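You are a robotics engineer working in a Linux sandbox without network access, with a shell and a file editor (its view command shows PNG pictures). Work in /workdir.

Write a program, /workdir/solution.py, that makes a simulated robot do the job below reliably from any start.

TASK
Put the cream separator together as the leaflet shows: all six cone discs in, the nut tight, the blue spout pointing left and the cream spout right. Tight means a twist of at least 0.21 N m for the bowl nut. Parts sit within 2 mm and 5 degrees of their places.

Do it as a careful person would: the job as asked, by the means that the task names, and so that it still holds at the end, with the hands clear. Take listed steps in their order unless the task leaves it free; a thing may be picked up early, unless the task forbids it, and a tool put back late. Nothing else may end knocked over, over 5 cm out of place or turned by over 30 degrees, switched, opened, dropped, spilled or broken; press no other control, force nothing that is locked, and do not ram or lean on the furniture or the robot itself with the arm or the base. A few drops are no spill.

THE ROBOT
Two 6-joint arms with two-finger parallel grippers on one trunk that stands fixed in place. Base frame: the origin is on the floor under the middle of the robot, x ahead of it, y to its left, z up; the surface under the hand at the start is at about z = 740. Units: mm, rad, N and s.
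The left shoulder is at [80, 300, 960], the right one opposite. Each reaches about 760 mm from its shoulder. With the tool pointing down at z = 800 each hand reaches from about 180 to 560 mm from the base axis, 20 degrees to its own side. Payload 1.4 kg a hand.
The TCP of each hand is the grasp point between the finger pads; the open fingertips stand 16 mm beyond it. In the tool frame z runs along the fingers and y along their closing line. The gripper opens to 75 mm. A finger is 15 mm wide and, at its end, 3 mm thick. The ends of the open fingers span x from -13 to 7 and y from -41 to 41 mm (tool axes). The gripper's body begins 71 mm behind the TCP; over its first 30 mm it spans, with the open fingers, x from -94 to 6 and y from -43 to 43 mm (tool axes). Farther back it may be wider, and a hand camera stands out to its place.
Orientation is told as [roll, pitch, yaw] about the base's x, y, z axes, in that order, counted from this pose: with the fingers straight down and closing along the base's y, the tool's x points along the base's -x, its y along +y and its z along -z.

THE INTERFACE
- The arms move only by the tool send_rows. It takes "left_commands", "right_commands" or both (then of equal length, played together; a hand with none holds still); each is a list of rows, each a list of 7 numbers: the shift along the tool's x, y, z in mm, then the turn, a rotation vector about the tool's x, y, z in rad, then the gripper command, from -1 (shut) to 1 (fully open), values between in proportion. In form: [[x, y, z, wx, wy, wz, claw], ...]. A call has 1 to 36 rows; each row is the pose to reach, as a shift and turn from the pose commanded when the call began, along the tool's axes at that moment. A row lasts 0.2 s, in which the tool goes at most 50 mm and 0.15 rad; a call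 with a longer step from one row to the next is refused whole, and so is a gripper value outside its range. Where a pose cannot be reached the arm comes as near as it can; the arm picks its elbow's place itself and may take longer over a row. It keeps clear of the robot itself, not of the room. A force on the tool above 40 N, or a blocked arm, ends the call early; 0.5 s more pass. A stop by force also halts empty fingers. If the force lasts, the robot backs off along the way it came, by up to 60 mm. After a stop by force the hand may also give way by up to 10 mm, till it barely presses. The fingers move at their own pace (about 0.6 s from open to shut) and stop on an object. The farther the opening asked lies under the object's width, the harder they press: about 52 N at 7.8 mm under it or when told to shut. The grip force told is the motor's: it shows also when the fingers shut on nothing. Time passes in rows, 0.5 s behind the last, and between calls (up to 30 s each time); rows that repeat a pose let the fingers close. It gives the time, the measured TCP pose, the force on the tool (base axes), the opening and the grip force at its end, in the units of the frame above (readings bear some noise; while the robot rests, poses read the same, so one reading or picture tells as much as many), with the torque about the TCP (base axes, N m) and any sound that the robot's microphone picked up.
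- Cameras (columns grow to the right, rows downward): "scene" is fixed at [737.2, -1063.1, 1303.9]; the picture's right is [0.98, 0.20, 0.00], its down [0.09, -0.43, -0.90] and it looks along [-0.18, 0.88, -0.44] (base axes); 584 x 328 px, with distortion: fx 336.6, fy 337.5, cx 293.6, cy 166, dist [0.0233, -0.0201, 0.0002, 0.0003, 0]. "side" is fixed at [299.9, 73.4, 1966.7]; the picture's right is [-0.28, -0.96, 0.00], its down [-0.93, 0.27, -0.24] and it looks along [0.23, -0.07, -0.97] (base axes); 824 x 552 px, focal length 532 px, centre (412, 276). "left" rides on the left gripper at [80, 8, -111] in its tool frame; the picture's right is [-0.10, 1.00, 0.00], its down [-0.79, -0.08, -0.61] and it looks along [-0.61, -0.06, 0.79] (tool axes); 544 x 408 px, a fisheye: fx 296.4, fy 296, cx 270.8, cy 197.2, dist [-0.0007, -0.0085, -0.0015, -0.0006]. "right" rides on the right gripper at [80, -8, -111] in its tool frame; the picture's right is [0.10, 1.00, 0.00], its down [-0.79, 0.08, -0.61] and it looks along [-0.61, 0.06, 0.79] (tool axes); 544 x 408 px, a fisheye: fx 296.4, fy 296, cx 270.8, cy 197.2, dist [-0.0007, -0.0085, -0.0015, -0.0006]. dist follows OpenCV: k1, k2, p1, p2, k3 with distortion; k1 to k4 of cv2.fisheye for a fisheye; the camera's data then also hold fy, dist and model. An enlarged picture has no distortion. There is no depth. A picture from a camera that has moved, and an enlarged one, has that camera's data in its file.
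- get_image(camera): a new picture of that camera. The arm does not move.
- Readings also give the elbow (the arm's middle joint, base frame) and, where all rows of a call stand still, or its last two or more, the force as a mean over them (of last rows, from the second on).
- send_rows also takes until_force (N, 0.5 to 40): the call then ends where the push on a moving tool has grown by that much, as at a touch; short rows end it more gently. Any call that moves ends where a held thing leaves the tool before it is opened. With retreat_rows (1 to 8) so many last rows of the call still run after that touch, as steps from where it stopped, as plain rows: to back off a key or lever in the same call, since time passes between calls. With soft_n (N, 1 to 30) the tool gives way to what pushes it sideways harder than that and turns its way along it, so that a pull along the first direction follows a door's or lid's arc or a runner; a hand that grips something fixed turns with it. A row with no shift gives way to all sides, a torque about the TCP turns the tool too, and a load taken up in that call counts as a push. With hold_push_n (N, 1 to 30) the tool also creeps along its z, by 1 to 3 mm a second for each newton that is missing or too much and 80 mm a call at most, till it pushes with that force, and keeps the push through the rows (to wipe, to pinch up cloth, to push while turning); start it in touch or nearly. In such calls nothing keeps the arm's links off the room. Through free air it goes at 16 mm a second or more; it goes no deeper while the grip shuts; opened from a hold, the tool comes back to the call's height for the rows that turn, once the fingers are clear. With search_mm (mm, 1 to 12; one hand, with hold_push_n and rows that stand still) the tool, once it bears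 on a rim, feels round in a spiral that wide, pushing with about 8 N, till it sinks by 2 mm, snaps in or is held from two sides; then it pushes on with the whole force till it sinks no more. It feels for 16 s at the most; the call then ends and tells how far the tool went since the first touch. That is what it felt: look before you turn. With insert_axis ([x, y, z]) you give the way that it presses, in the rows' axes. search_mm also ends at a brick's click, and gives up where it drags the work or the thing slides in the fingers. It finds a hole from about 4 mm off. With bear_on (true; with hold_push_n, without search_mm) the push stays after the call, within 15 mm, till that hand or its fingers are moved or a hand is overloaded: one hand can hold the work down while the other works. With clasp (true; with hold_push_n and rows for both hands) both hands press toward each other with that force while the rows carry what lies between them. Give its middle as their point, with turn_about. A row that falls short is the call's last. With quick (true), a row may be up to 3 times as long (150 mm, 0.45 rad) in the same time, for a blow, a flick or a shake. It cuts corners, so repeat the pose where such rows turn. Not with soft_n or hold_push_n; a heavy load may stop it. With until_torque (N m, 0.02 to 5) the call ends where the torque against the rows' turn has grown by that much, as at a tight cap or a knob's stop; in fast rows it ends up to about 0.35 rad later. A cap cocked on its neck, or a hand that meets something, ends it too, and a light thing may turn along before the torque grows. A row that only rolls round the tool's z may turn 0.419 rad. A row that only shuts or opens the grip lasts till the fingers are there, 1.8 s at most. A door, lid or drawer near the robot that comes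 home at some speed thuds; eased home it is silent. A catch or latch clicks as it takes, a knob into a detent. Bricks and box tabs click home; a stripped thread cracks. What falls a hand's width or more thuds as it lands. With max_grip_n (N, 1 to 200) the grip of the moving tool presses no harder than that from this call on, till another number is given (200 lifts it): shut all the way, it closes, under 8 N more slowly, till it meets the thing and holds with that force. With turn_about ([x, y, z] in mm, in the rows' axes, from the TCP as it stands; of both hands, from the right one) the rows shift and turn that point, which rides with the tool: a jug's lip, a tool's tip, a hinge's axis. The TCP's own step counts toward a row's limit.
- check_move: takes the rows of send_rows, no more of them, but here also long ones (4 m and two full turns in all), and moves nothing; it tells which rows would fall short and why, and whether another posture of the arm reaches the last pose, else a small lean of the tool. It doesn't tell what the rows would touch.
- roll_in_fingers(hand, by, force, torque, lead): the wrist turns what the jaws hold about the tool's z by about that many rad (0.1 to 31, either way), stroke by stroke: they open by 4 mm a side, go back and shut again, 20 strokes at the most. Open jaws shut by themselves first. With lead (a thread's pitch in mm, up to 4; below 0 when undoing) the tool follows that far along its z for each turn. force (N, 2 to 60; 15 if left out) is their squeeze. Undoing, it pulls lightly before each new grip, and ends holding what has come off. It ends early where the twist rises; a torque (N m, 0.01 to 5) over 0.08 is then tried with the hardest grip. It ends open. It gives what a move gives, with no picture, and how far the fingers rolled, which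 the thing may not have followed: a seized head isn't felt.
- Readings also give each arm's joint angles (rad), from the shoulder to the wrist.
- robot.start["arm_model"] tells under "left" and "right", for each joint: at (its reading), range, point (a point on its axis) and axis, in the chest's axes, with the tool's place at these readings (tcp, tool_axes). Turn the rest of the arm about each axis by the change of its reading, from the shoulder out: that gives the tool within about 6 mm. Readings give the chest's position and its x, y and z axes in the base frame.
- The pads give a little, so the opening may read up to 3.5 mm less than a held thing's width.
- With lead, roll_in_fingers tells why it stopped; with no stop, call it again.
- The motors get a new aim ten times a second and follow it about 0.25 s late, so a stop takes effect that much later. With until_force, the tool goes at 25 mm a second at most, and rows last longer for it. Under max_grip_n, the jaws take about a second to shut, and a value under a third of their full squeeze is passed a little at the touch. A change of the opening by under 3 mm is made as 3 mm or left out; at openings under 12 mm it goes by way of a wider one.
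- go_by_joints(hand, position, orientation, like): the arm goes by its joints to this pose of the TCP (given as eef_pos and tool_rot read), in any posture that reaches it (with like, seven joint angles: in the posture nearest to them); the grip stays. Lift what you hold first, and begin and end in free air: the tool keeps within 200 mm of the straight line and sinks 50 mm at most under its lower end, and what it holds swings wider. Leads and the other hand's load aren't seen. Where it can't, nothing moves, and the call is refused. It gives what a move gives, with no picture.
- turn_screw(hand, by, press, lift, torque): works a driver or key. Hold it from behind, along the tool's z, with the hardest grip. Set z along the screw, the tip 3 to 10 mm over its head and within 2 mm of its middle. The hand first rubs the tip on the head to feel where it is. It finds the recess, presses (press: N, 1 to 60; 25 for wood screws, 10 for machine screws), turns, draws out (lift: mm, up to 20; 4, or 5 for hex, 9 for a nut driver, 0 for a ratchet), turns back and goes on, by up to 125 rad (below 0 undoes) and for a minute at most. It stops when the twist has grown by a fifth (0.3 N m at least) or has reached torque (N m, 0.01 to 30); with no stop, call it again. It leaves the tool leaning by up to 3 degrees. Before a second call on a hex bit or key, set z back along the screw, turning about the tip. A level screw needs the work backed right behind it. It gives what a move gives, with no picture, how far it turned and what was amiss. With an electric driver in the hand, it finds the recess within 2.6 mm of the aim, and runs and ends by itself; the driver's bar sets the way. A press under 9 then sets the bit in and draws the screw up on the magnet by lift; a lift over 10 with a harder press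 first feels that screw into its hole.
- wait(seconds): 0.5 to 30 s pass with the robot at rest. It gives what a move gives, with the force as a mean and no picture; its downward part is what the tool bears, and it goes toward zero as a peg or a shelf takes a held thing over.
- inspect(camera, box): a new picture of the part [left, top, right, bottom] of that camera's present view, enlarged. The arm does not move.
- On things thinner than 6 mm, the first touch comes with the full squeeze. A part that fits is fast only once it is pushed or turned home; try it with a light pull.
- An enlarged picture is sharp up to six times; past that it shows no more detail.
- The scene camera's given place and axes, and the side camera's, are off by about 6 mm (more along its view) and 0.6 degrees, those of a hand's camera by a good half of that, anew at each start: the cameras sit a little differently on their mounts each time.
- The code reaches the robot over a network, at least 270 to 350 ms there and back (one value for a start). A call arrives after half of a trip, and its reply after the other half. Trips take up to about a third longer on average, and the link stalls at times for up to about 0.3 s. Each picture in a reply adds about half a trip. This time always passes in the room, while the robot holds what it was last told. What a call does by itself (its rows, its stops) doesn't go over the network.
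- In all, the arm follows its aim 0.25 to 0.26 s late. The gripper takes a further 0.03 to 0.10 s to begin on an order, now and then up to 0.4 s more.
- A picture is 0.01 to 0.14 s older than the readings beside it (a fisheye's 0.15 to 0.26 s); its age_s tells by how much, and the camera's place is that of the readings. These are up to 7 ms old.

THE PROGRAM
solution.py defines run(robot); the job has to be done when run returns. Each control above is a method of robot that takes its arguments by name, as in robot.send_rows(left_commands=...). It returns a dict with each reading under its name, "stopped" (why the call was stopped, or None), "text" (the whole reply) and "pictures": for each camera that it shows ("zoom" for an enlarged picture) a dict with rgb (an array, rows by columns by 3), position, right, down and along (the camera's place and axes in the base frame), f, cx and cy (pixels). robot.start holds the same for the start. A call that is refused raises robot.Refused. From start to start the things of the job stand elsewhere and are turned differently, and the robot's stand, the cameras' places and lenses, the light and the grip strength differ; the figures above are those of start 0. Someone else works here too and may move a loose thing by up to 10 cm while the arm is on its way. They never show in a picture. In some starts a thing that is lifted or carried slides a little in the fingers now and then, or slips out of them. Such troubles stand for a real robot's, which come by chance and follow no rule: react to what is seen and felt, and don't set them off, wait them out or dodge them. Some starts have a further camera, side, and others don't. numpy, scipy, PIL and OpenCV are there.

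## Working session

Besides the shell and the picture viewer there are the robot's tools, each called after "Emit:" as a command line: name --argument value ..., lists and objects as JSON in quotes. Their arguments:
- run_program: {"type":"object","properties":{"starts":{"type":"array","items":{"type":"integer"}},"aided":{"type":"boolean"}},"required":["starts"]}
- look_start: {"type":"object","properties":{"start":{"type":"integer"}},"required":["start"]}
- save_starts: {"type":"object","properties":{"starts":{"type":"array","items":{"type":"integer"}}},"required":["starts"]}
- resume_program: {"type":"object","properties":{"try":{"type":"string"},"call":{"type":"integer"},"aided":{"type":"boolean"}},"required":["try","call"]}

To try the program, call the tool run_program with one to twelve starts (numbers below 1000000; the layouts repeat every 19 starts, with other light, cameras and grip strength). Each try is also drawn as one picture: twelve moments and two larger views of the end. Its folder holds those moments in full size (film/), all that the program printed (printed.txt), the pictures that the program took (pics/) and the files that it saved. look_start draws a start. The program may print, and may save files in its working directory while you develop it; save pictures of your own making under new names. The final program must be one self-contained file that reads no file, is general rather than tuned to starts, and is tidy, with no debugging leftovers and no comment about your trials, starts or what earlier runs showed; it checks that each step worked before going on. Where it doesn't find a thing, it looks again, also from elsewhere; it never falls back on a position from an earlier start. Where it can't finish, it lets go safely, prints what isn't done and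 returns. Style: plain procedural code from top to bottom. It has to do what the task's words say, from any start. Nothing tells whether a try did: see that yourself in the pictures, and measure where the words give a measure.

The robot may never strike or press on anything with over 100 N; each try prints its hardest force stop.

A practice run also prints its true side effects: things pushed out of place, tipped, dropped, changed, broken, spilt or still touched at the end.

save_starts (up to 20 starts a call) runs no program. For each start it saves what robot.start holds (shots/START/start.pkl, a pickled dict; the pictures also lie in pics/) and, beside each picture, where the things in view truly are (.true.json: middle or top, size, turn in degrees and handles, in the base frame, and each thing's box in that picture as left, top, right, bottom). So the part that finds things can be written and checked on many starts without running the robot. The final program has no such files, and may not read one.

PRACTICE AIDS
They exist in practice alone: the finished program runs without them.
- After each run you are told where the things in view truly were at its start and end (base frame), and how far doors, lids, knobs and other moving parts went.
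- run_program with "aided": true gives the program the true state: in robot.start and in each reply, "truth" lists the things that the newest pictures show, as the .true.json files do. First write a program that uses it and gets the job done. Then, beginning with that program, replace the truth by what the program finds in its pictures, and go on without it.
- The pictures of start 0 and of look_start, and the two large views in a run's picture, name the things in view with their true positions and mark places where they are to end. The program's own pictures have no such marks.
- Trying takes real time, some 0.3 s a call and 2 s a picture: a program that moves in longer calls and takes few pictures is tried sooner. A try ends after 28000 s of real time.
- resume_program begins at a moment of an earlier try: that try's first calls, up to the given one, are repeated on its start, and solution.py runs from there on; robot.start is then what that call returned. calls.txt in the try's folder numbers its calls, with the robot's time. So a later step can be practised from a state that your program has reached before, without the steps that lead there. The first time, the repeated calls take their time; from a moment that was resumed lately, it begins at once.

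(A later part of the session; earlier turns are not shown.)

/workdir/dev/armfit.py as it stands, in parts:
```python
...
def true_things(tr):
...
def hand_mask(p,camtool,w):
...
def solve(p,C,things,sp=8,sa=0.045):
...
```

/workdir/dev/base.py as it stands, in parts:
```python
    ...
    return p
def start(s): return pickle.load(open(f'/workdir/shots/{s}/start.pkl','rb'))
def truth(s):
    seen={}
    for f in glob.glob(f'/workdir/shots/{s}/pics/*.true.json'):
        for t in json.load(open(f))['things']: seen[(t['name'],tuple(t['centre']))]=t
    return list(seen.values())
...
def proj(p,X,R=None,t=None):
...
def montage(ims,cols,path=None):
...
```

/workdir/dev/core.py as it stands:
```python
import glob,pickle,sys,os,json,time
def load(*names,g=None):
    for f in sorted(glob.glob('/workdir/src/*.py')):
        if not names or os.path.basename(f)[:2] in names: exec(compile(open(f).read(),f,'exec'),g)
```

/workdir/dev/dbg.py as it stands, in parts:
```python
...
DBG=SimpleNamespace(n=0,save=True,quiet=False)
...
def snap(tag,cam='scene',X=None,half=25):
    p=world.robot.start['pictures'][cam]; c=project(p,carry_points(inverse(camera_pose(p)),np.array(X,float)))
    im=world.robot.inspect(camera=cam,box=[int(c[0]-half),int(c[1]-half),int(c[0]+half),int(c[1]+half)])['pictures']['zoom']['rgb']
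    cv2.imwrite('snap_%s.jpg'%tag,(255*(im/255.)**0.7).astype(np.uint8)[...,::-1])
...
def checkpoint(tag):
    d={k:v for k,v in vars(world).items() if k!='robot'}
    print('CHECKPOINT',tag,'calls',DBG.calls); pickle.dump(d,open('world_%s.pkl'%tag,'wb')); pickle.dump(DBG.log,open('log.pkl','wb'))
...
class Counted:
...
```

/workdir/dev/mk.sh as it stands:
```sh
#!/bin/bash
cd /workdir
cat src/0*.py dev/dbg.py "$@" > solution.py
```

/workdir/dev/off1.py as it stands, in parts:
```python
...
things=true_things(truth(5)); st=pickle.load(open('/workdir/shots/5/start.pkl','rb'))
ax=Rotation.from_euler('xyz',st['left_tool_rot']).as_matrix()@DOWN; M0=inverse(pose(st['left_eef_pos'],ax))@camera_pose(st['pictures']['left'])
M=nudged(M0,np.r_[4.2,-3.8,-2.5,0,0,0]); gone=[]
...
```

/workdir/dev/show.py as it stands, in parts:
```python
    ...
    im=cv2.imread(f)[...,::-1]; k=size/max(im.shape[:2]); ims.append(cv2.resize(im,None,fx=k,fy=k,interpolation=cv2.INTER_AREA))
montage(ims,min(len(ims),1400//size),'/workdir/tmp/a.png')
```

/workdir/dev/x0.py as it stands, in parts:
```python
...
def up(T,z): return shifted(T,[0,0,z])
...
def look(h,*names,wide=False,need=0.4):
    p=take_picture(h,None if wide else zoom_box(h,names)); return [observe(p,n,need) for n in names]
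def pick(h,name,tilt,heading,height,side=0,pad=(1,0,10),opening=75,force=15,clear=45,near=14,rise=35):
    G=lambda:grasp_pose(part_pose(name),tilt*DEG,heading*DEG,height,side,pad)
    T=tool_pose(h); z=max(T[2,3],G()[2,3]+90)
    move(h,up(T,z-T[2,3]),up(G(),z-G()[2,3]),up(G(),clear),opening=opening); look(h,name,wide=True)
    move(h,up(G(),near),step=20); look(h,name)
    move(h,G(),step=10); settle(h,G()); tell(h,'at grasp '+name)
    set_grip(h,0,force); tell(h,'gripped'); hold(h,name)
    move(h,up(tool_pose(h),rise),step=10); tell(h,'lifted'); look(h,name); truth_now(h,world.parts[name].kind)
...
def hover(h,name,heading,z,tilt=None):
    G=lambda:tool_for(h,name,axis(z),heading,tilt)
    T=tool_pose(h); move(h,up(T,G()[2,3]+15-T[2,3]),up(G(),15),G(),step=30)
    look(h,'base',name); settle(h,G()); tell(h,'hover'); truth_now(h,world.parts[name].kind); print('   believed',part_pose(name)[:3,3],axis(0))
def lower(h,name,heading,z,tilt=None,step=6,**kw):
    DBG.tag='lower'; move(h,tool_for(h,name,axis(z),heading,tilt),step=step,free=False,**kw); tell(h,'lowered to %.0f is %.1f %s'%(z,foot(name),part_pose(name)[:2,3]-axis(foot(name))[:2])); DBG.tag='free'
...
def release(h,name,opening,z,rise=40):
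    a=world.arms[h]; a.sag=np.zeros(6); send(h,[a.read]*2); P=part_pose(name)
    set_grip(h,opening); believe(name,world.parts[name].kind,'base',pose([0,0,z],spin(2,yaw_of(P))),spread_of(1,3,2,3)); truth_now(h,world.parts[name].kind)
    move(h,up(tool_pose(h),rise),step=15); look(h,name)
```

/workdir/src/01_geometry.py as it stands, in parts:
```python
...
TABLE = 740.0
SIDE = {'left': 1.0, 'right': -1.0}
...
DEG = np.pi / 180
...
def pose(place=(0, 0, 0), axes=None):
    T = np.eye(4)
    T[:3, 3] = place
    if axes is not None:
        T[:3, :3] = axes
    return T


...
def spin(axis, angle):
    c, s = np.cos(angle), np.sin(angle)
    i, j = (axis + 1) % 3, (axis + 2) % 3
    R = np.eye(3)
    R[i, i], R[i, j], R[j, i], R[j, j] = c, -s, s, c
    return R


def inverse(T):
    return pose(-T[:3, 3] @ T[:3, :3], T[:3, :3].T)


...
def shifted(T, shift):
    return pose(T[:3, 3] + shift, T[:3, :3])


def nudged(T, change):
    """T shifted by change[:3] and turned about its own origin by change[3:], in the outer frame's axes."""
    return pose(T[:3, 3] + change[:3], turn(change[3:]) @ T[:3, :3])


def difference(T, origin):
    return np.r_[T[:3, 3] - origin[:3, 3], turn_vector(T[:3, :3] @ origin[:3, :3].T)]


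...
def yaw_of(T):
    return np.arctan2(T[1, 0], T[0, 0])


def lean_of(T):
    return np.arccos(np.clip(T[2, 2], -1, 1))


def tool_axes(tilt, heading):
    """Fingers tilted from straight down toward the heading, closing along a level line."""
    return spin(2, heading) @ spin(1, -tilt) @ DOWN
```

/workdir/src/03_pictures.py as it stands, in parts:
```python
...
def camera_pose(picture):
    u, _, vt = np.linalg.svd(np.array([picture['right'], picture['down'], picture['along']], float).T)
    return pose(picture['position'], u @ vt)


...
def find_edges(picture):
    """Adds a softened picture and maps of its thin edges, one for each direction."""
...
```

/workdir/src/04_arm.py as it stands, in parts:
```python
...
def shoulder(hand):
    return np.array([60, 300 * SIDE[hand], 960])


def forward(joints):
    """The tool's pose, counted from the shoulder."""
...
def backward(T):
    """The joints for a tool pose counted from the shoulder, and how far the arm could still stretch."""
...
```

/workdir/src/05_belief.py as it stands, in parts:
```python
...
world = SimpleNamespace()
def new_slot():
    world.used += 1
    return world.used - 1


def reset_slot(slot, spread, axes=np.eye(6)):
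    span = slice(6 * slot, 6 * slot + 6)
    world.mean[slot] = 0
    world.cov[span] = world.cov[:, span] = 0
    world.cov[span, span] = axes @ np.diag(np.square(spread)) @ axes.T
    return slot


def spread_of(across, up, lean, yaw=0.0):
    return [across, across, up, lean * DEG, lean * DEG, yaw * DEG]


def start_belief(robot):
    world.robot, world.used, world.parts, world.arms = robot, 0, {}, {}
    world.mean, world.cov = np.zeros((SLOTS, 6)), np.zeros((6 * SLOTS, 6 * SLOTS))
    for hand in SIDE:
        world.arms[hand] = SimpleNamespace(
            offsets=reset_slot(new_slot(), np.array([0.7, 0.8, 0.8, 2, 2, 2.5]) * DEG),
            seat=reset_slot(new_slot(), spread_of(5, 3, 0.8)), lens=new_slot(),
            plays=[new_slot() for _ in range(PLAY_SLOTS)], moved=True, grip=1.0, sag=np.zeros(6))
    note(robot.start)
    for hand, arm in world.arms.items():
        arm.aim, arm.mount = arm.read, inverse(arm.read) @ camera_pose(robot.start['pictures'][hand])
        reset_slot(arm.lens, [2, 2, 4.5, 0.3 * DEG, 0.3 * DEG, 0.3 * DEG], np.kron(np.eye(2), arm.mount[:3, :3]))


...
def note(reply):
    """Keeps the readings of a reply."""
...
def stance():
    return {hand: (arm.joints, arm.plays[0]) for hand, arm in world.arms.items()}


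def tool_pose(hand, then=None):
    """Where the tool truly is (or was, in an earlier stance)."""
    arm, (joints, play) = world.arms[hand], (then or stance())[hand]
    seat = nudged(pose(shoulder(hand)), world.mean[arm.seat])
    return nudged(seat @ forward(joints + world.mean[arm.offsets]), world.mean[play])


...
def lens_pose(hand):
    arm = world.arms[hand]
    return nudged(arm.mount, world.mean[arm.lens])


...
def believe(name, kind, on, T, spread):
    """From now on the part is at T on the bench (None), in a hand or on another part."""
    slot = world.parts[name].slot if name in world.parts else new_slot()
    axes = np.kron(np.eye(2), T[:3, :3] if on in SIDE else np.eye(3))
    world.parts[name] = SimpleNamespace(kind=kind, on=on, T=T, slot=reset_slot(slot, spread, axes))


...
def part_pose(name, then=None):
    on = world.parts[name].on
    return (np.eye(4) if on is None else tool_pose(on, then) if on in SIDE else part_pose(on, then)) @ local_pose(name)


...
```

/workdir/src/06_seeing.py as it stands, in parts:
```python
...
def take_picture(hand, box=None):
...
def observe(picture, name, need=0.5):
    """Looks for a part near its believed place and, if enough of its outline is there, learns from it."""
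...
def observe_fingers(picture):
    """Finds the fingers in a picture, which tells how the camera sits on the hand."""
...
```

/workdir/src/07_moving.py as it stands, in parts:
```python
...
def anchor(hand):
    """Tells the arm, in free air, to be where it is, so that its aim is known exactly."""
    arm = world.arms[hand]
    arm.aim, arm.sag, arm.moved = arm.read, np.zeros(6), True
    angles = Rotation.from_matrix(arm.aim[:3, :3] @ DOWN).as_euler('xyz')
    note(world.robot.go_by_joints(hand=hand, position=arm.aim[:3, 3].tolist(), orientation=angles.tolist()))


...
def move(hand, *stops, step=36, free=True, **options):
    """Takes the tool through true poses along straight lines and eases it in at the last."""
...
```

Emit:
resume_program --try "021_start5" --call 421 --aided true

```text
start 5: the program ran to its end; ended at 1030 s after 69 calls; force stops 0; side effects: none; picture: runs/022_start5/film.png
truly, at the start (base frame, mm): sealing ring middle [432.0, 464.0, 762.0], turned -91.0 degrees; cone disc middle [430.0, 376.0, 769.0], turned -91.0 degrees; cone disc middle [429.0, 288.0, 769.0], turned -91.0 degrees; cone disc middle [427.0, 200.0, 769.0], turned -91.0 degrees; cone disc middle [522.0, 462.0, 769.0], turned -91.0 degrees; cone disc middle [520.0, 374.0, 769.0], turned -91.0 degrees; cone disc middle [519.0, 286.0, 769.0], turned -91.0 degrees; necked disc middle [517.0, 198.0, 778.0], turned -91.0 degrees; bowl hood middle [481.0, 13.0, 773.0], turned -174.0 degrees; milk spout middle [680.0, 236.0, 770.0], turned 121.0 degrees; cream spout middle [541.0, -225.0, 761.0], turned -65.0 degrees; float chamber middle [773.0, -49.0, 768.0], turned 61.0 degrees; float middle [488.0, -451.0, 752.0], turned -83.0 degrees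; milk can middle [709.0, -452.0, 783.0], turned 178.0 degrees; bowl nut middle [413.0, -66.0, 746.0], turned -48.0 degrees; peg board middle [474.0, 331.0, 760.0], turned -91.0 degrees
truly, at the end (base frame, mm): sealing ring middle [432.0, 465.0, 762.0], turned -93.0 degrees; bowl hood middle [595.0, 0.0, 883.0], turned -169.0 degrees; milk spout middle [680.0, 236.0, 770.0], turned 121.0 degrees; cream spout middle [541.0, -225.0, 761.0], turned -65.0 degrees; float chamber middle [773.0, -49.0, 768.0], turned 61.0 degrees; float middle [488.0, -451.0, 752.0], turned -83.0 degrees; milk can middle [709.0, -452.0, 783.0], turned 178.0 degrees; bowl nut middle [595.0, 0.0, 923.0], turned -35.0 degrees; separator crank middle [686.0, 0.0, 769.0], turned to -0.0 degrees (shut 0.0, open 360.0); peg board middle [474.0, 331.0, 760.0], turned -91.0 degrees; separator leaflet middle [924.0, 293.0, 873.0], turned -89.0 degrees
truly, parts that move: separator crank turns from 0 (shut) to 360 (open) degrees: -0 at the start, -0 to -0 on the way, -0 at the end
e [0.16, 0.31, -0.1]
right joints allow a turn about the tool's z of [1.745, -2.269]
right_mean force [-0.91, -3.45, 0.05]
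left_mean force [-0.05, -0.1, 0.18]
right joints allow a turn about the tool's z of [1.745, -2.269]
right_mean force [-4.12, -4.55, 0.73]
left_mean force [-0.31, -0.01, 0.27]
right joints allow a turn about the tool's z of [1.745, -2.269]
42 1/28.8/0.32 1/28.8/0.28 1/28.4/0.11 1/28.1/-0.01 0/27.4/-0.11 2/26.6/0.34 2/27.4/0.59 2/28.1/0.55 2/28.4/0.47 2/28.8/0.32 2/28.8/0.20 1/28.4/0.13
   TRUE nut [595.   0. 917.] top 929.0 tilt 0 yaw -35.0
gripped 59.7 r tcp [591.   -7.1 932. ] open 28.4 F [-3.7 -1.4  0.5] M [ -5. -16. -13.]
right_mean force [7.36, 1.25, -1.66]
left_mean force [-0.08, -0.24, 0.09]
right joints allow a turn about the tool's z of [2.094, -1.92]
right_mean force [7.47, 1.18, -0.93]
left_mean force [-0.03, 0.07, 0.05]
right joints allow a turn about the tool's z of [2.094, -1.92]
right_mean force [4.19, 0.15, -0.22]
left_mean force [0.14, 0.01, -0.1]
right joints allow a turn about the tool's z of [2.094, -1.92]
right_mean force [0.14, -1.33, 1.37]
left_mean force [-0.09, -0.21, -0.28]
right joints allow a turn about the tool's z of [1.92, -1.92]
right_mean force [1.77, 1.01, 0.54]
left_mean force [-0.01, -0.16, 0.0]
right joints allow a turn about the tool's z of [1.92, -2.094]
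right_mean force [0.94, -1.83, 0.05]
left_mean force [0.22, -0.1, -0.06]
right joints allow a turn about the tool's z of [1.92, -2.094]
right_mean force [-2.24, -5.0, 1.14]
left_mean force [-0.07, 0.25, -0.14]
right joints allow a turn about the tool's z of [1.92, -2.094]
right_mean force [-1.63, -4.63, 0.31]
left_mean force [0.2, 0.11, -0.02]
right joints allow a turn about the tool's z of [1.92, -2.094]
right_mean force [-3.53, -6.01, 0.67]
left_mean force [-0.04, -0.03, -0.18]
right joints allow a turn about the tool's z of [1.92, -2.094]
right_mean force [-2.32, -4.63, 0.51]
left_mean force [0.08, 0.14, 0.26]
right joints allow a turn about the tool's z of [1.745, -2.269]
right_mean force [-3.65, -4.72, 0.24]
left_mean force [0.06, 0.33, 0.3]
right joints allow a turn about the tool's z of [1.745, -2.269]
right_mean force [-4.06, -4.61, 0.26]
left_mean force [0.01, -0.26, -0.19]
right joints allow a turn about the tool's z of [1.745, -2.269]
200 2/28.8/0.43 1/28.8/0.34 1/28.4/0.13 1/28.1/-0.09 0/27.0/-0.18 2/26.6/0.49 3/27.4/0.97 3/28.1/0.82 2/28.4/0.69 2/28.8/0.51 2/28.8/0.38 1/28.4/0.12
   TRUE nut [595.   0. 917.] top 929.0 tilt 0 yaw -35.0
```

```bash
cd /workdir/dev && cat > off2.py <<'EOF'
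from armfit import *
import armfit
load('04','05','06',g=globals())
def report(*a): pass
np.set_printoptions(suppress=True,precision=1,linewidth=160)
out=[]
for s in range(int(sys.argv[1]),38,2):
    st=pickle.load(open(f'/workdir/shots/{s}/start.pkl','rb')); things=true_things(truth(s)); start_belief(SimpleNamespace(start=st))
    for h in SIDE:
        p=dict(st['pictures'][h]); p.update(hand=h,stance=stance(),opening=75); observe_fingers(p); M=lens_pose(h); Tt=world.arms[h].read
        p['free']=hand_mask(p,M,75); find_edges(p); r=solve(p,Tt@M,things,sp=6,sa=0.05)
        if r is None: continue
        sc,C,H,k=r; d=difference(C@inverse(M),Tt)*[1,1,1,57.3,57.3,57.3]; out.append([sc,k,*d]); print(s,h[0],'%.2f'%sc,k,d,flush=True)
np.save(f'/workdir/tmp/home{sys.argv[1]}.npy',out)
EOF
(python off2.py 0 > ../tmp/o0.txt & python off2.py 1 > ../tmp/o1.txt; wait); cat ../tmp/o0.txt ../tmp/o1.txt | awk '$3>0.2' | head -40; python -c "
import numpy as np
a=np.vstack([np.load('/workdir/tmp/home%d.npy'%i) for i in (0,1)]); a=a[(a[:,0]>0.22)&(a[:,1]>300)]; print(len(a),np.median(a,0).round(2),a.std(0).round(2),np.abs(a).max(0).round(1))"
```

```text
0 l 0.36 1001 [ 0.4 -0.2  2.   0.1 -2.  -3.5]
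0 r 0.37 883 [ 0.5  0.   0.6 -2.8  0.3 -1.2]
2 l 0.39 864 [0.3 1.1 1.6 1.  1.4 1.6]
2 r 0.34 850 [ 1.5 -0.5  1.4  0.6  1.  -2.1]
4 l 0.36 977 [ 1.2 -0.2  1.1  0.2  0.6  2.6]
4 r 0.34 947 [ 1.4  0.1  0.7  1.4 -1.6 -0.3]
6 l 0.37 934 [-0.3  0.1  0.9  0.9 -2.7  1.1]
6 r 0.37 859 [ 1.2 -0.9  0.8 -0.7  0.9  0.2]
8 l 0.41 1003 [-0.1 -0.6  1.4 -1.4  2.2  0.4]
8 r 0.36 612 [ 0.5 -0.2  0.4  0.9  0.8 -0.3]
10 l 0.43 833 [-0.1 -0.7  0.9 -1.4  2.5  1.7]
10 r 0.38 291 [ 2.3 -0.6  0.6  0.  -0.5 -3. ]
12 l 0.41 787 [-0.2 -0.2  0.7  0.5 -1.4  0.7]
12 r 0.39 628 [ 1.5  0.8 -0.4 -0.1 -2.6  4.3]
14 l 0.44 1009 [ 0.2 -0.3  1.3 -0.2  1.1 -0.1]
14 r 0.37 1033 [0.8 1.1 0.5 2.4 2.9 0.8]
16 l 0.39 863 [-0.4 -0.8  1.8  0.9  0.1  0.7]
16 r 0.34 712 [ 2.4  1.   0.3 -1.9 -0.7 -2.8]
18 l 0.39 914 [ 0.8 -1.   0.8  0.  -3.6  1.1]
18 r 0.42 799 [ 0.5  0.2  0.5 -1.9  3.1  2.9]
20 l 0.41 712 [-0.7  0.7  1.7 -1.3  1.5  0.2]
20 r 0.40 633 [ 0.3  1.1  0.6 -2.4  3.1 -3. ]
22 l 0.40 1039 [ 0.5 -1.4  1.4  1.5  2.5  3.1]
22 r 0.33 536 [ 1.3  0.1 -0.   2.7 -2.2 -0.4]
24 l 0.46 846 [ 0.1 -0.3  1.4 -0.7  5.8  0.7]
24 r 0.38 406 [ 0.4 -1.   0.2 -1.2  2.3  3.4]
26 l 0.37 938 [-0.8  0.5  0.4  0.4 -3.7 -3.9]
26 r 0.38 755 [ 0.9  0.6  0.  -0.8 -2.8 -6.2]
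28 l 0.40 1091 [ 0.3 -0.5  0.6  1.6 -3.2 -2. ]
28 r 0.38 776 [ 0.6 -0.7  0.2 -0.7 -0.5 -2.8]
30 l 0.36 959 [ 0.1 -1.1  0.9  0.7 -2.3  2. ]
30 r 0.40 738 [ 1.1 -0.9  0.5 -0.8  0.6 -0.7]
32 l 0.44 969 [-0.3 -0.3  0.7  0.9  0.2  2.4]
32 r 0.36 459 [ 0.9 -0.8 -1.  -0.6  0.6  2. ]
34 l 0.38 863 [ 0.7 -0.1  0.2 -2.6  1.   1. ]
34 r 0.37 588 [ 1.9 -0.   1.4 -0.   3.2 -2.5]
36 l 0.37 717 [ 0.3 -0.4  2.4 -0.9 -0.7  0.8]
36 r 0.36 1009 [ 0.6  1.6  0.6 -0.2  3.9 -2.8]
1 l 0.42 729 [-0.3  0.8  2.1 -1.2  1.7  0.4]
1 r 0.38 634 [ 0.5  0.7  0.5 -2.3  3.  -3. ]
75 [ 3.80e-01  8.59e+02  4.90e-01 -1.70e-01  7.20e-01 -1.10e-01  5.20e-01
  4.10e-01] [3.0000e-02 1.7456e+02 7.4000e-01 6.9000e-01 7.1000e-01 1.3000e+00
 2.2900e+00 2.2800e+00] [5.000e-01 1.097e+03 2.900e+00 1.900e+00 2.400e+00 2.800e+00 5.900e+00
 6.200e+00]
```

```bash
cd /workdir && grep -v "mean force\|allow a turn" runs/022_start5/printed.txt | cut -c1-200; cat dev/base.py | head -30; python - <<'EOF'
import json,glob
for s in range(19):
    d={}
    for f in glob.glob(f'/workdir/shots/{s}/pics/*.true.json')+glob.glob(f'/workdir/shots/{s+19}/pics/*.true.json'):
        j=json.load(open(f)); j=j if isinstance(j,list) else j.get('things',j)
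        for t in j:
            if any(k in t['name'] for k in ('crank','board','leaflet','separ')): d[t['name']]=(t['centre'],t.get('yaw'),t.get('size'))
    print(s,{k[-7:]:v[:2] for k,v in sorted(d.items())})
print(j[0].keys(), d)
EOF
```

```text
gripped 23.0 r tcp [590.9  -7.3 931.9] open 28.8 F [-0.8 -0.8  0.6] M [-4. -7. -4.]
26 1/29.2/0.23 1/28.8/0.12 1/28.4/0.11 1/28.1/0.03 0/27.4/0.03 1/27.4/0.32 1/27.7/0.44 1/28.4/0.35 1/28.8/0.27 1/29.2/0.23 1/28.8/0.16 1/28.8/0.00
   TRUE nut [595.   0. 917.] top 929.0 tilt 0 yaw -35.0
gripped 29.5 r tcp [590.9  -6.9 933.1] open 28.8 F [-2.6 -0.1  0.5] M [ 5. -4. -3.]
33 1/28.8/0.25 1/28.8/0.15 1/28.4/0.14 0/28.1/0.01 1/27.4/-0.04 2/26.6/0.26 2/27.4/0.65 2/28.1/0.52 1/28.4/0.41 1/28.8/0.34 2/28.8/0.30 1/28.4/0.08
   TRUE nut [595.   0. 917.] top 929.0 tilt 0 yaw -35.0
gripped 38.2 r tcp [591.3  -6.8 932.3] open 28.8 F [-0.4  0.6  0.7] M [-4.  5. -5.]
42 1/28.8/0.32 1/28.8/0.28 1/28.4/0.11 1/28.1/-0.01 0/27.4/-0.11 2/26.6/0.34 2/27.4/0.59 2/28.1/0.55 2/28.4/0.47 2/28.8/0.32 2/28.8/0.20 1/28.4/0.13
   TRUE nut [595.   0. 917.] top 929.0 tilt 0 yaw -35.0
gripped 59.7 r tcp [591.   -7.1 932. ] open 28.4 F [-3.7 -1.4  0.5] M [ -5. -16. -13.]
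200 2/28.8/0.43 1/28.8/0.34 1/28.4/0.13 1/28.1/-0.09 0/27.0/-0.18 2/26.6/0.49 3/27.4/0.97 3/28.1/0.82 2/28.4/0.69 2/28.8/0.51 2/28.8/0.38 1/28.4/0.12
   TRUE nut [595.   0. 917.] top 929.0 tilt 0 yaw -35.0
import pickle, json, glob, os, numpy as np, cv2
from PIL import Image
def loadpic(path):
    p=json.load(open(path.replace('.png','.json')))
    for k in ('position','right','down','along','dist'):
        if k in p: p[k]=np.array(p[k],float)
    p['rgb']=np.array(Image.open(path).convert('RGB'))
    return p
def start(s): return pickle.load(open(f'/workdir/shots/{s}/start.pkl','rb'))
def truth(s):
    seen={}
    for f in glob.glob(f'/workdir/shots/{s}/pics/*.true.json'):
        for t in json.load(open(f))['things']: seen[(t['name'],tuple(t['centre']))]=t
    return list(seen.values())
STARTS=sorted(int(x) for x in os.listdir('/workdir/shots'))
def camR(p):
    R=np.array([p['right'],p['down'],p['along']],float).T
    u,s,vt=np.linalg.svd(R); return u@vt
def proj(p,X,R=None,t=None):
    R=camR(p) if R is None else R; t=p['position'] if t is None else t
    c=(np.asarray(X,float)-t)@R
    fy=p.get('fy',p['f']); m=p.get('model')
    if m=='fisheye':
        r=np.hypot(c[...,0],c[...,1])+1e-12; th=np.arctan2(r,c[...,2]); k=p['dist']; t2=th*th
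        s=th*(1+t2*(k[0]+t2*(k[1]+t2*(k[2]+t2*k[3]))))/r; x=c[...,0]*s; y=c[...,1]*s
    else:
        x=c[...,0]/c[...,2]; y=c[...,1]/c[...,2]
        if m=='radial':
            k1,k2,p1,p2,k3=p['dist']; r2=x*x+y*y; g=1+r2*(k1+r2*(k2+r2*k3))
            x,y=x*g+2*p1*x*y+p2*(r2+2*x*x), y*g+p1*(r2+2*y*y)+2*p2*x*y
0 {'g board': ([439.0, 191.0, 760.0], -91.0)}
1 {'g board': ([510.0, 165.0, 760.0], -96.0)}
2 {'g board': ([486.0, 215.0, 760.0], -93.0)}
3 {'g board': ([463.0, 234.0, 760.0], -86.0)}
4 {'g board': ([465.0, 192.0, 760.0], -97.0)}
5 {'g board': ([474.0, 331.0, 760.0], -91.0)}
6 {'g board': ([487.0, 208.0, 760.0], -97.0)}
7 {'g board': ([491.0, 206.0, 760.0], -92.0)}
8 {'g board': ([453.0, 189.0, 760.0], -89.0)}
9 {'g board': ([445.0, 192.0, 760.0], -92.0)}
10 {'g board': ([502.0, 329.0, 760.0], -90.0)}
11 {'g board': ([462.0, 208.0, 760.0], -95.0)}
12 {'g board': ([494.0, 244.0, 760.0], -89.0)}
13 {'g board': ([500.0, 328.0, 760.0], -87.0)}
14 {'g board': ([449.0, 202.0, 760.0], -88.0)}
15 {'g board': ([509.0, 227.0, 760.0], -93.0)}
16 {'g board': ([504.0, 183.0, 760.0], -90.0)}
17 {'g board': ([471.0, 97.0, 760.0], -91.0)}
18 {'g board': ([474.0, 211.0, 760.0], -84.0)}
dict_keys(['name', 'centre', 'size', 'yaw', 'tilt', 'foot_top_z', 'box']) {'peg board': ([474.0, 211.0, 760.0], -84.0, [336.0, 160.0, 41.0])}
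```

```bash
cd /workdir/dev && cat > top.py <<'EOF'
from base import *
ims=[]
for s in (0,1,3,4,6,10,17,18):
    for k in (s,s+19,s+38):
        st=start(k)
        if 'side' in st['pictures']: break
    else: print('no side',s); continue
    p=st['pictures']['side']; X,Y=np.meshgrid(np.linspace(1050,250,320),np.linspace(700,-700,560),indexing='ij')
    u=proj(p,np.stack([X,Y,740+0*X],-1)).astype(np.float32); im=cv2.remap(p['rgb'],u[...,0],u[...,1],cv2.INTER_LINEAR)
    im=(255*(im/255.)**0.7).astype(np.uint8)
    for x in (40,280): cv2.line(im,(0,x),(560,x),(0,255,0),1)
    cv2.putText(im,str(k),(4,16),0,0.55,(255,255,0),1); ims.append(im)
montage(ims,2,'/workdir/tmp/a.png')
EOF
python top.py
```

```text
(no output)
```

View /workdir/tmp/a.png

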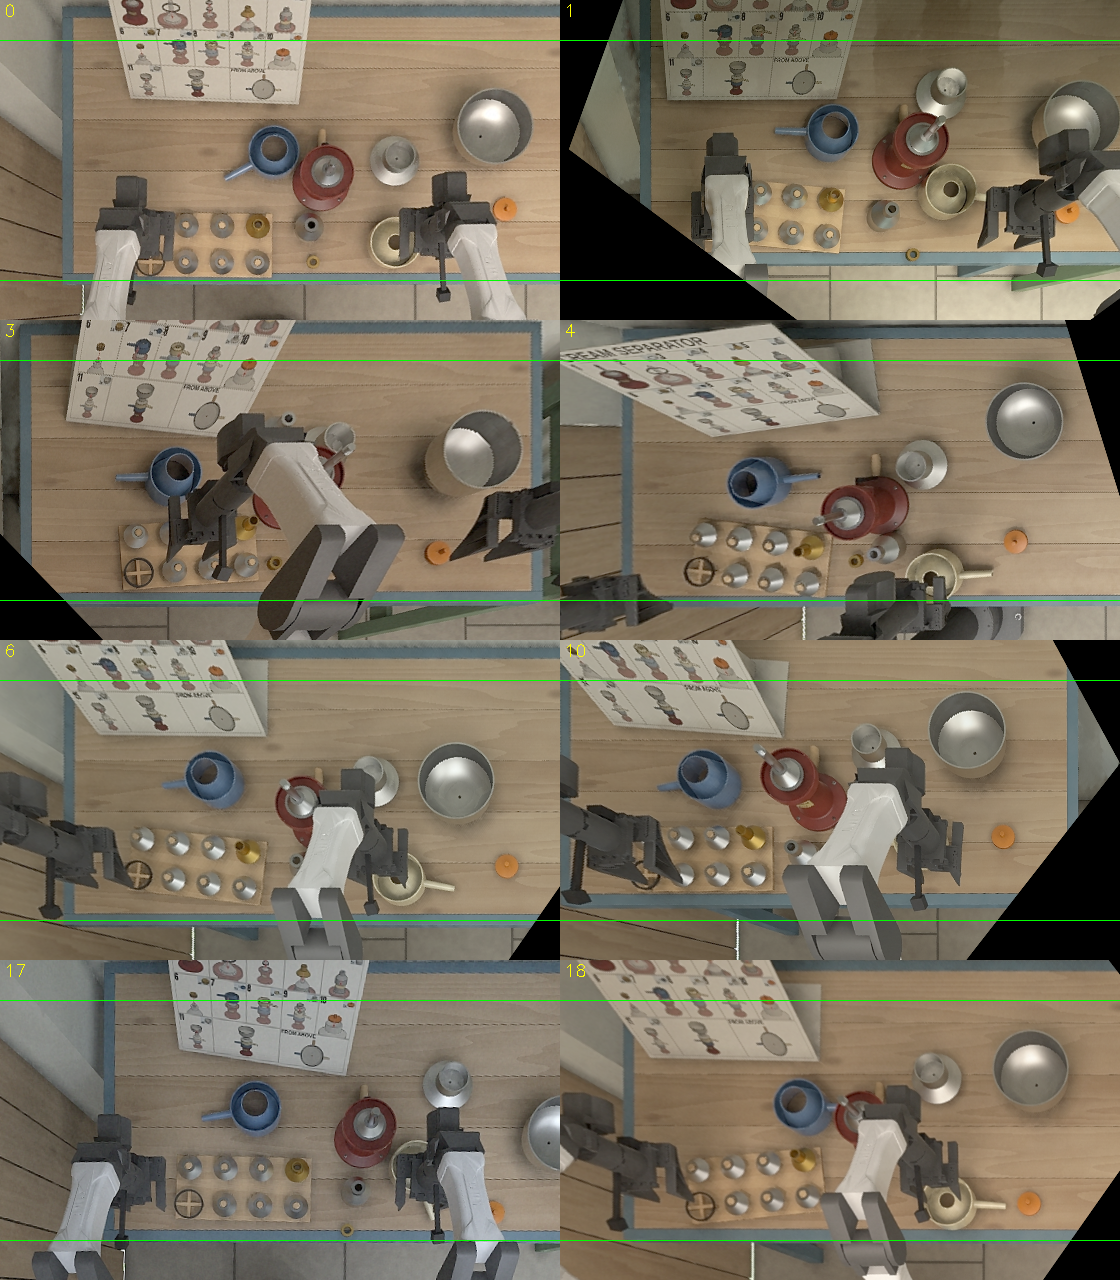

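```bash
cd /workdir && python - <<'EOF'
p='/workdir/src/05_belief.py'; s=open(p).read()
s=s.replace("seat=reset_slot(new_slot(), spread_of(5, 3, 0.8)), lens=new_slot(),","seat=reset_slot(new_slot(), spread_of(1.2, 1.2, 0.7)), lens=new_slot(),")
s=s.replace("np.array([0.7, 0.8, 0.8, 2, 2, 2.5]) * DEG","np.array([0.7, 0.8, 0.8, 2.4, 1.6, 2.5]) * DEG")
s=s.replace("""        arm.aim, arm.mount = arm.read, inverse(arm.read) @ camera_pose(robot.start['pictures'][hand])
""","""        arm.aim, arm.mount = arm.read, inverse(arm.read) @ camera_pose(robot.start['pictures'][hand])
        arm.home, arm.home_joints = arm.read[:3, 3], arm.joints
""")
s=s.replace('''def tool_pose(hand, then=None):''','''def seat_pose(hand):
    """The shoulder's pose, such that the TCP read true at the start, where the arm was zeroed."""
    arm = world.arms[hand]
    seat = nudged(pose(arm.home), world.mean[arm.seat])
    return seat @ pose(-forward(arm.home_joints + world.mean[arm.offsets])[:3, 3])


def tool_pose(hand, then=None):''')
s=s.replace("""    seat = nudged(pose(shoulder(hand)), world.mean[arm.seat])
    return nudged(seat @ forward""","""    return nudged(seat_pose(hand) @ forward""")
s=s.replace("""    seat = nudged(pose(shoulder(hand)), world.mean[arm.seat])
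    joints, slack = backward(inverse(seat) @""","""    joints, slack = backward(inverse(seat_pose(hand)) @""")
open(p,'w').write(s)
EOF
cat > dev/x8.py <<'EOF'
def wallpick(h,name,tilt,heading,height,side,force=200,pad=(0,0,6),opening=16):
    pick(h,name,tilt,heading,height,side=side,pad=pad,opening=opening,force=force,near=30,rise=50)
    print('   lean %.1f'%(lean_of(part_pose(name))/DEG),'grip',DBG.last.get(h+'_gripper_force'))
def run(robot):
    st=pickle.load(open('/workdir/shots/5/start.pkl','rb')); start_belief(Counted(robot,st)); DBG.save=False
    for h in SIDE:
        p=dict(st['pictures'][h]); p.update(hand=h,stance=stance(),opening=75); observe_fingers(p)
    note(robot.start)
    for k,T,t in true_things(world.robot.get_image(camera='side')['truth']):
        if k in ('milk spout','cream spout','can','chamber','float'): believe(k,k,None,T,spread_of(1,0.5,0.3,1)); print(k,T[:3,3],yaw_of(T)/DEG)
    believe('base','base',None,pose([595,0,TABLE]),spread_of(2,0.5,0.2)); believe('hood','hood','base',pose([0,0,109.5]),spread_of(.5,1,.5)); believe('nut','nut','base',pose([0,0,176.5]),spread_of(.5,1,.5))
    world.arms['right'].grip=.33
    for h in ('right','left'):
        anchor(h)
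        if h=='right': move(h,up(tool_pose(h),60),pose([480,-200,1020],tool_axes(45*DEG,10*DEG)))
        for tilt,hd,y in ((20,-25,280),(35,-15,280)):
            move(h,pose([340,y*SIDE[h],1030],tool_axes(tilt*DEG,hd*DEG*SIDE[h])))
            p=take_picture(h); DBG.quiet=True
            print([n for n in ['base','can','cream spout','milk spout','chamber','hood','float'] if observe(p,n)]); DBG.quiet=False
        print(h,world.mean[world.arms[h].offsets]/DEG,world.mean[world.arms[h].seat][:3])
    DBG.save=True; DBG.moves=True; checkpoint('start')
    h='left'
    # milk spout: yaw 121 -> 90
    wallpick(h,'milk spout',50,8,35,-60)
    hd=8+90-yaw_of(part_pose('milk spout'))/DEG; print('place heading',hd)
    hover(h,'milk spout',hd,205); checkpoint('milkhover'); snap('milkhover','side',[595,0,950],50)
    lower(h,'milk spout',hd,150,step=10); look(h,'base','milk spout'); seat(h,'milk spout',hd,98,5); release(h,'milk spout',16,100); move(h,up(tool_pose(h),70),pose([330,380,1000],tool_axes(20*DEG,10*DEG)))
    checkpoint('milk'); h='right'
    wallpick(h,'cream spout',50,45,35,60)
    hd=45-90-yaw_of(part_pose('cream spout'))/DEG; print('place heading',hd)
    hover(h,'cream spout',hd,205); snap('creamhover','side',[595,0,950],50)
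    lower(h,'cream spout',hd,160,step=10); look(h,'milk spout','cream spout'); seat(h,'cream spout',hd,134,5); release(h,'cream spout',16,136); move(h,up(tool_pose(h),50))
    checkpoint('cream')
EOF
dev/mk.sh dev/x0.py dev/x8.py; tail -1 runs/022_start5/calls.txt; python - <<'EOF'
import sys; sys.path.insert(0,'/workdir/dev')
from core import load; load(g=globals())
np.set_printoptions(suppress=True,precision=0)
def gp(P,tilt,heading,height,side,pad=(0,0,6)):
    R=tool_axes(tilt*DEG,heading*DEG); return pose(np.array(P)+spin(2,heading*DEG)@[0,side,height]-R@pad,R)
for h,P,t,hd,ht,sd in (('left',(699,204,740),50,8,35,-60),('left',(595,0,945),50,-23,35,-60),('left',(595,0,840),50,-23,35,-60),('right',(525,-191,740),50,45,35,60),('right',(595,0,945),50,20,35,60)):
    j,s=backward(shifted(gp(P,t,hd,ht,sd),-shoulder(h))); print(j/DEG,s)
EOF
```

```text
490 1030.0 s send_rows
[-17.  73.  46.  14. -19. -17.] 19.855722981475253
[-37.  48.  48.  35. -11.  -9.] 22.27454312290348
[-37.  50.  68.  13. -11.  -9.] 57.630089124890844
[ 13.  33. 127. -25. -24. -22.] 230.62624377002157
[38. 50. 44. 38. 13. 12.] 17.627653742813152
```

Emit:
resume_program --try "022_start5" --call 490 --aided true

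```text
start 5: the program ran to its end; ended at 1193 s after 77 calls; force stops 0; side effects: none; picture: runs/023_start5/film.png
truly, at the start (base frame, mm): sealing ring middle [432.0, 464.0, 762.0], turned -91.0 degrees; cone disc middle [430.0, 376.0, 769.0], turned -91.0 degrees; cone disc middle [429.0, 288.0, 769.0], turned -91.0 degrees; cone disc middle [427.0, 200.0, 769.0], turned -91.0 degrees; cone disc middle [522.0, 462.0, 769.0], turned -91.0 degrees; cone disc middle [520.0, 374.0, 769.0], turned -91.0 degrees; cone disc middle [519.0, 286.0, 769.0], turned -91.0 degrees; necked disc middle [517.0, 198.0, 778.0], turned -91.0 degrees; bowl hood middle [481.0, 13.0, 773.0], turned -174.0 degrees; milk spout middle [680.0, 236.0, 770.0], turned 121.0 degrees; cream spout middle [541.0, -225.0, 761.0], turned -65.0 degrees; float chamber middle [773.0, -49.0, 768.0], turned 61.0 degrees; float middle [488.0, -451.0, 752.0], turned -83.0 degrees; milk can middle [709.0, -452.0, 783.0], turned 178.0 degrees; bowl nut middle [413.0, -66.0, 746.0], turned -48.0 degrees; peg board middle [474.0, 331.0, 760.0], turned -91.0 degrees
truly, at the end (base frame, mm): sealing ring middle [432.0, 465.0, 762.0], turned -93.0 degrees; bowl hood middle [595.0, 0.0, 883.0], turned -169.0 degrees; milk spout middle [598.0, 38.0, 870.0], turned 86.0 degrees; cream spout middle [594.0, -36.0, 897.0], turned -94.0 degrees; float chamber middle [773.0, -49.0, 768.0], turned 61.0 degrees; float middle [488.0, -451.0, 752.0], turned -83.0 degrees; milk can middle [709.0, -452.0, 783.0], turned 178.0 degrees; bowl nut middle [595.0, 0.0, 923.0], turned -35.0 degrees; separator crank middle [686.0, 0.0, 769.0], turned to -0.0 degrees (shut 0.0, open 360.0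); peg board middle [474.0, 331.0, 760.0], turned -91.0 degrees
truly, parts that move: separator crank turns from 0 (shut) to 360 (open) degrees: -0 at the start, -0 to -0 on the way, -0 at the end
ist 163
      mv r err [-1.3 -0.3 -3.2 -0.1  0.6  0. ] sag [ 0.1  0.1  0.1 -0.4  0.2 -0. ]
      mv r err [-0.1  1.4 -1.6  0.1  0.1 -0. ] sag [ 0.1  0.   0.1 -0.5  0.2 -0.1]
      mv r err [-1.5 -0.9 -4.4 -0.4  0.4  0. ] sag [ 0.1 -0.   0.1 -0.5  0.2 -0.1]
hover r tcp [572.7  54.7 978.6] open 4.7 F [ 1.1  0.2 -1.5] M [12.  7. -1.]
   TRUE cream spout [593.9   0.9 938. ] top 983.0 tilt 1 yaw -93.0
   believed [593.3  -0.6 941.5] [595.1   0.7 740.7]
      mv r err [-0.5 -0.5 -1.9 -0.2  0.3 -0. ] sag [ 0.   0.  -0.1 -0.4  0.2 -0.1]
lowered to 160 is 158.2 [-0.7 -0.6] r tcp [573.7  55.1 936.1] open 4.7 F [ 0.   0.4 -0.5] M [6. 2. 2.]
   see#44 r z milk spout fit 0.66 OK at [596.    0.3 843.4] axis [-0.1 -0.1] inno [ 1.6 -3.7  0.8] dist 190
   see#45 r z cream spout fit 0.67 OK at [594.6  -0.1 900.5] axis [0.1 0.8] inno [-0.1 -0.1 -0.1] dist 163
      mv r err [ 1.   0.4  5.9  0.2 -0.4 -0.1] sag [ 0.   0.  -0.1 -0.4  0.2 -0.1]
lowered to 134 is 139.9 [1.2 0.5] r tcp [575.3  56.  918.1] open 4.7 F [1.3 2.1 2.7] M [-14.  20.  -6.]
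      mv r err [ 0.5  0.8 -0.2  0.1 -0.  -0.3] sag [ 0.   0.  -0.1 -0.4  0.2 -0.1]
wiggled 1.5 1.5 is 139.6 [0.3 0.7] r tcp [574.8  56.3 917.8] open 4.7 F [1.2 1.2 0.8] M [-5.  9. -3.]
      mv r err [ 0.8  1.4  6.1  0.3 -0.5 -0.1] sag [ 0.   0.  -0.1 -0.4  0.2 -0.1]
lowered to 134 is 140.0 [1.  1.5] r tcp [575.1  57.  918.2] open 4.7 F [2.8 1.9 2.5] M [-1. 18. -3.]
      mv r err [ 0.7  1.3 -0.6  0.4 -0.1 -0.1] sag [ 0.   0.  -0.1 -0.4  0.2 -0.1]
wiggled 2.5 2.0 is 139.0 [0.6 1.5] r tcp [575.   56.8 917.5] open 4.7 F [-0.3 -1.1  1.2] M [-3.  7.  1.]
      mv r err [ 1.3  0.6  5.9  0.4 -0.4 -0.2] sag [ 0.   0.  -0.1 -0.4  0.2 -0.1]
lowered to 134 is 139.7 [1.3 0.8] r tcp [575.6  56.2 918. ] open 4.7 F [2.  1.1 1.4] M [ 0. 17.  0.]
      mv r err [ 0.2  2.  -0.7  0.5  0.  -0.1] sag [ 0.   0.  -0.1 -0.4  0.2 -0.1]
wiggled 3.5 3.0 is 138.5 [0.1 2.2] r tcp [574.5  57.5 917.2] open 4.7 F [-0.2 -0.5  1.6] M [-4. 15. -4.]
      mv r err [ 1.4  0.5  6.5  0.5 -0.7 -0.3] sag [ 0.   0.  -0.1 -0.4  0.2 -0.1]
lowered to 134 is 140.3 [1.6 0.8] r tcp [575.7  56.1 918.7] open 4.7 F [3.5 3.4 0.9] M [-2. 23. -8.]
   TRUE cream spout [596.6   0.9 876. ] top 918.0 tilt 0 yaw -94.0
      mv r err [-0.1 -0.4 -0.9 -0.1  0.2  0. ] sag [0. 0. 0. 0. 0. 0.]
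   see#46 r z cream spout fit 0.68 OK at [595.4   0.8 877.9] axis [ 0.3 -0.1] inno [0.1 1.4 1.1] dist 179
      mv r err [ 0.3 -0.2 -0.3  0.1 -0.1  0. ] sag [ 0. -0.  0. -0.  0.  0.]
CHECKPOINT cream calls 77
```

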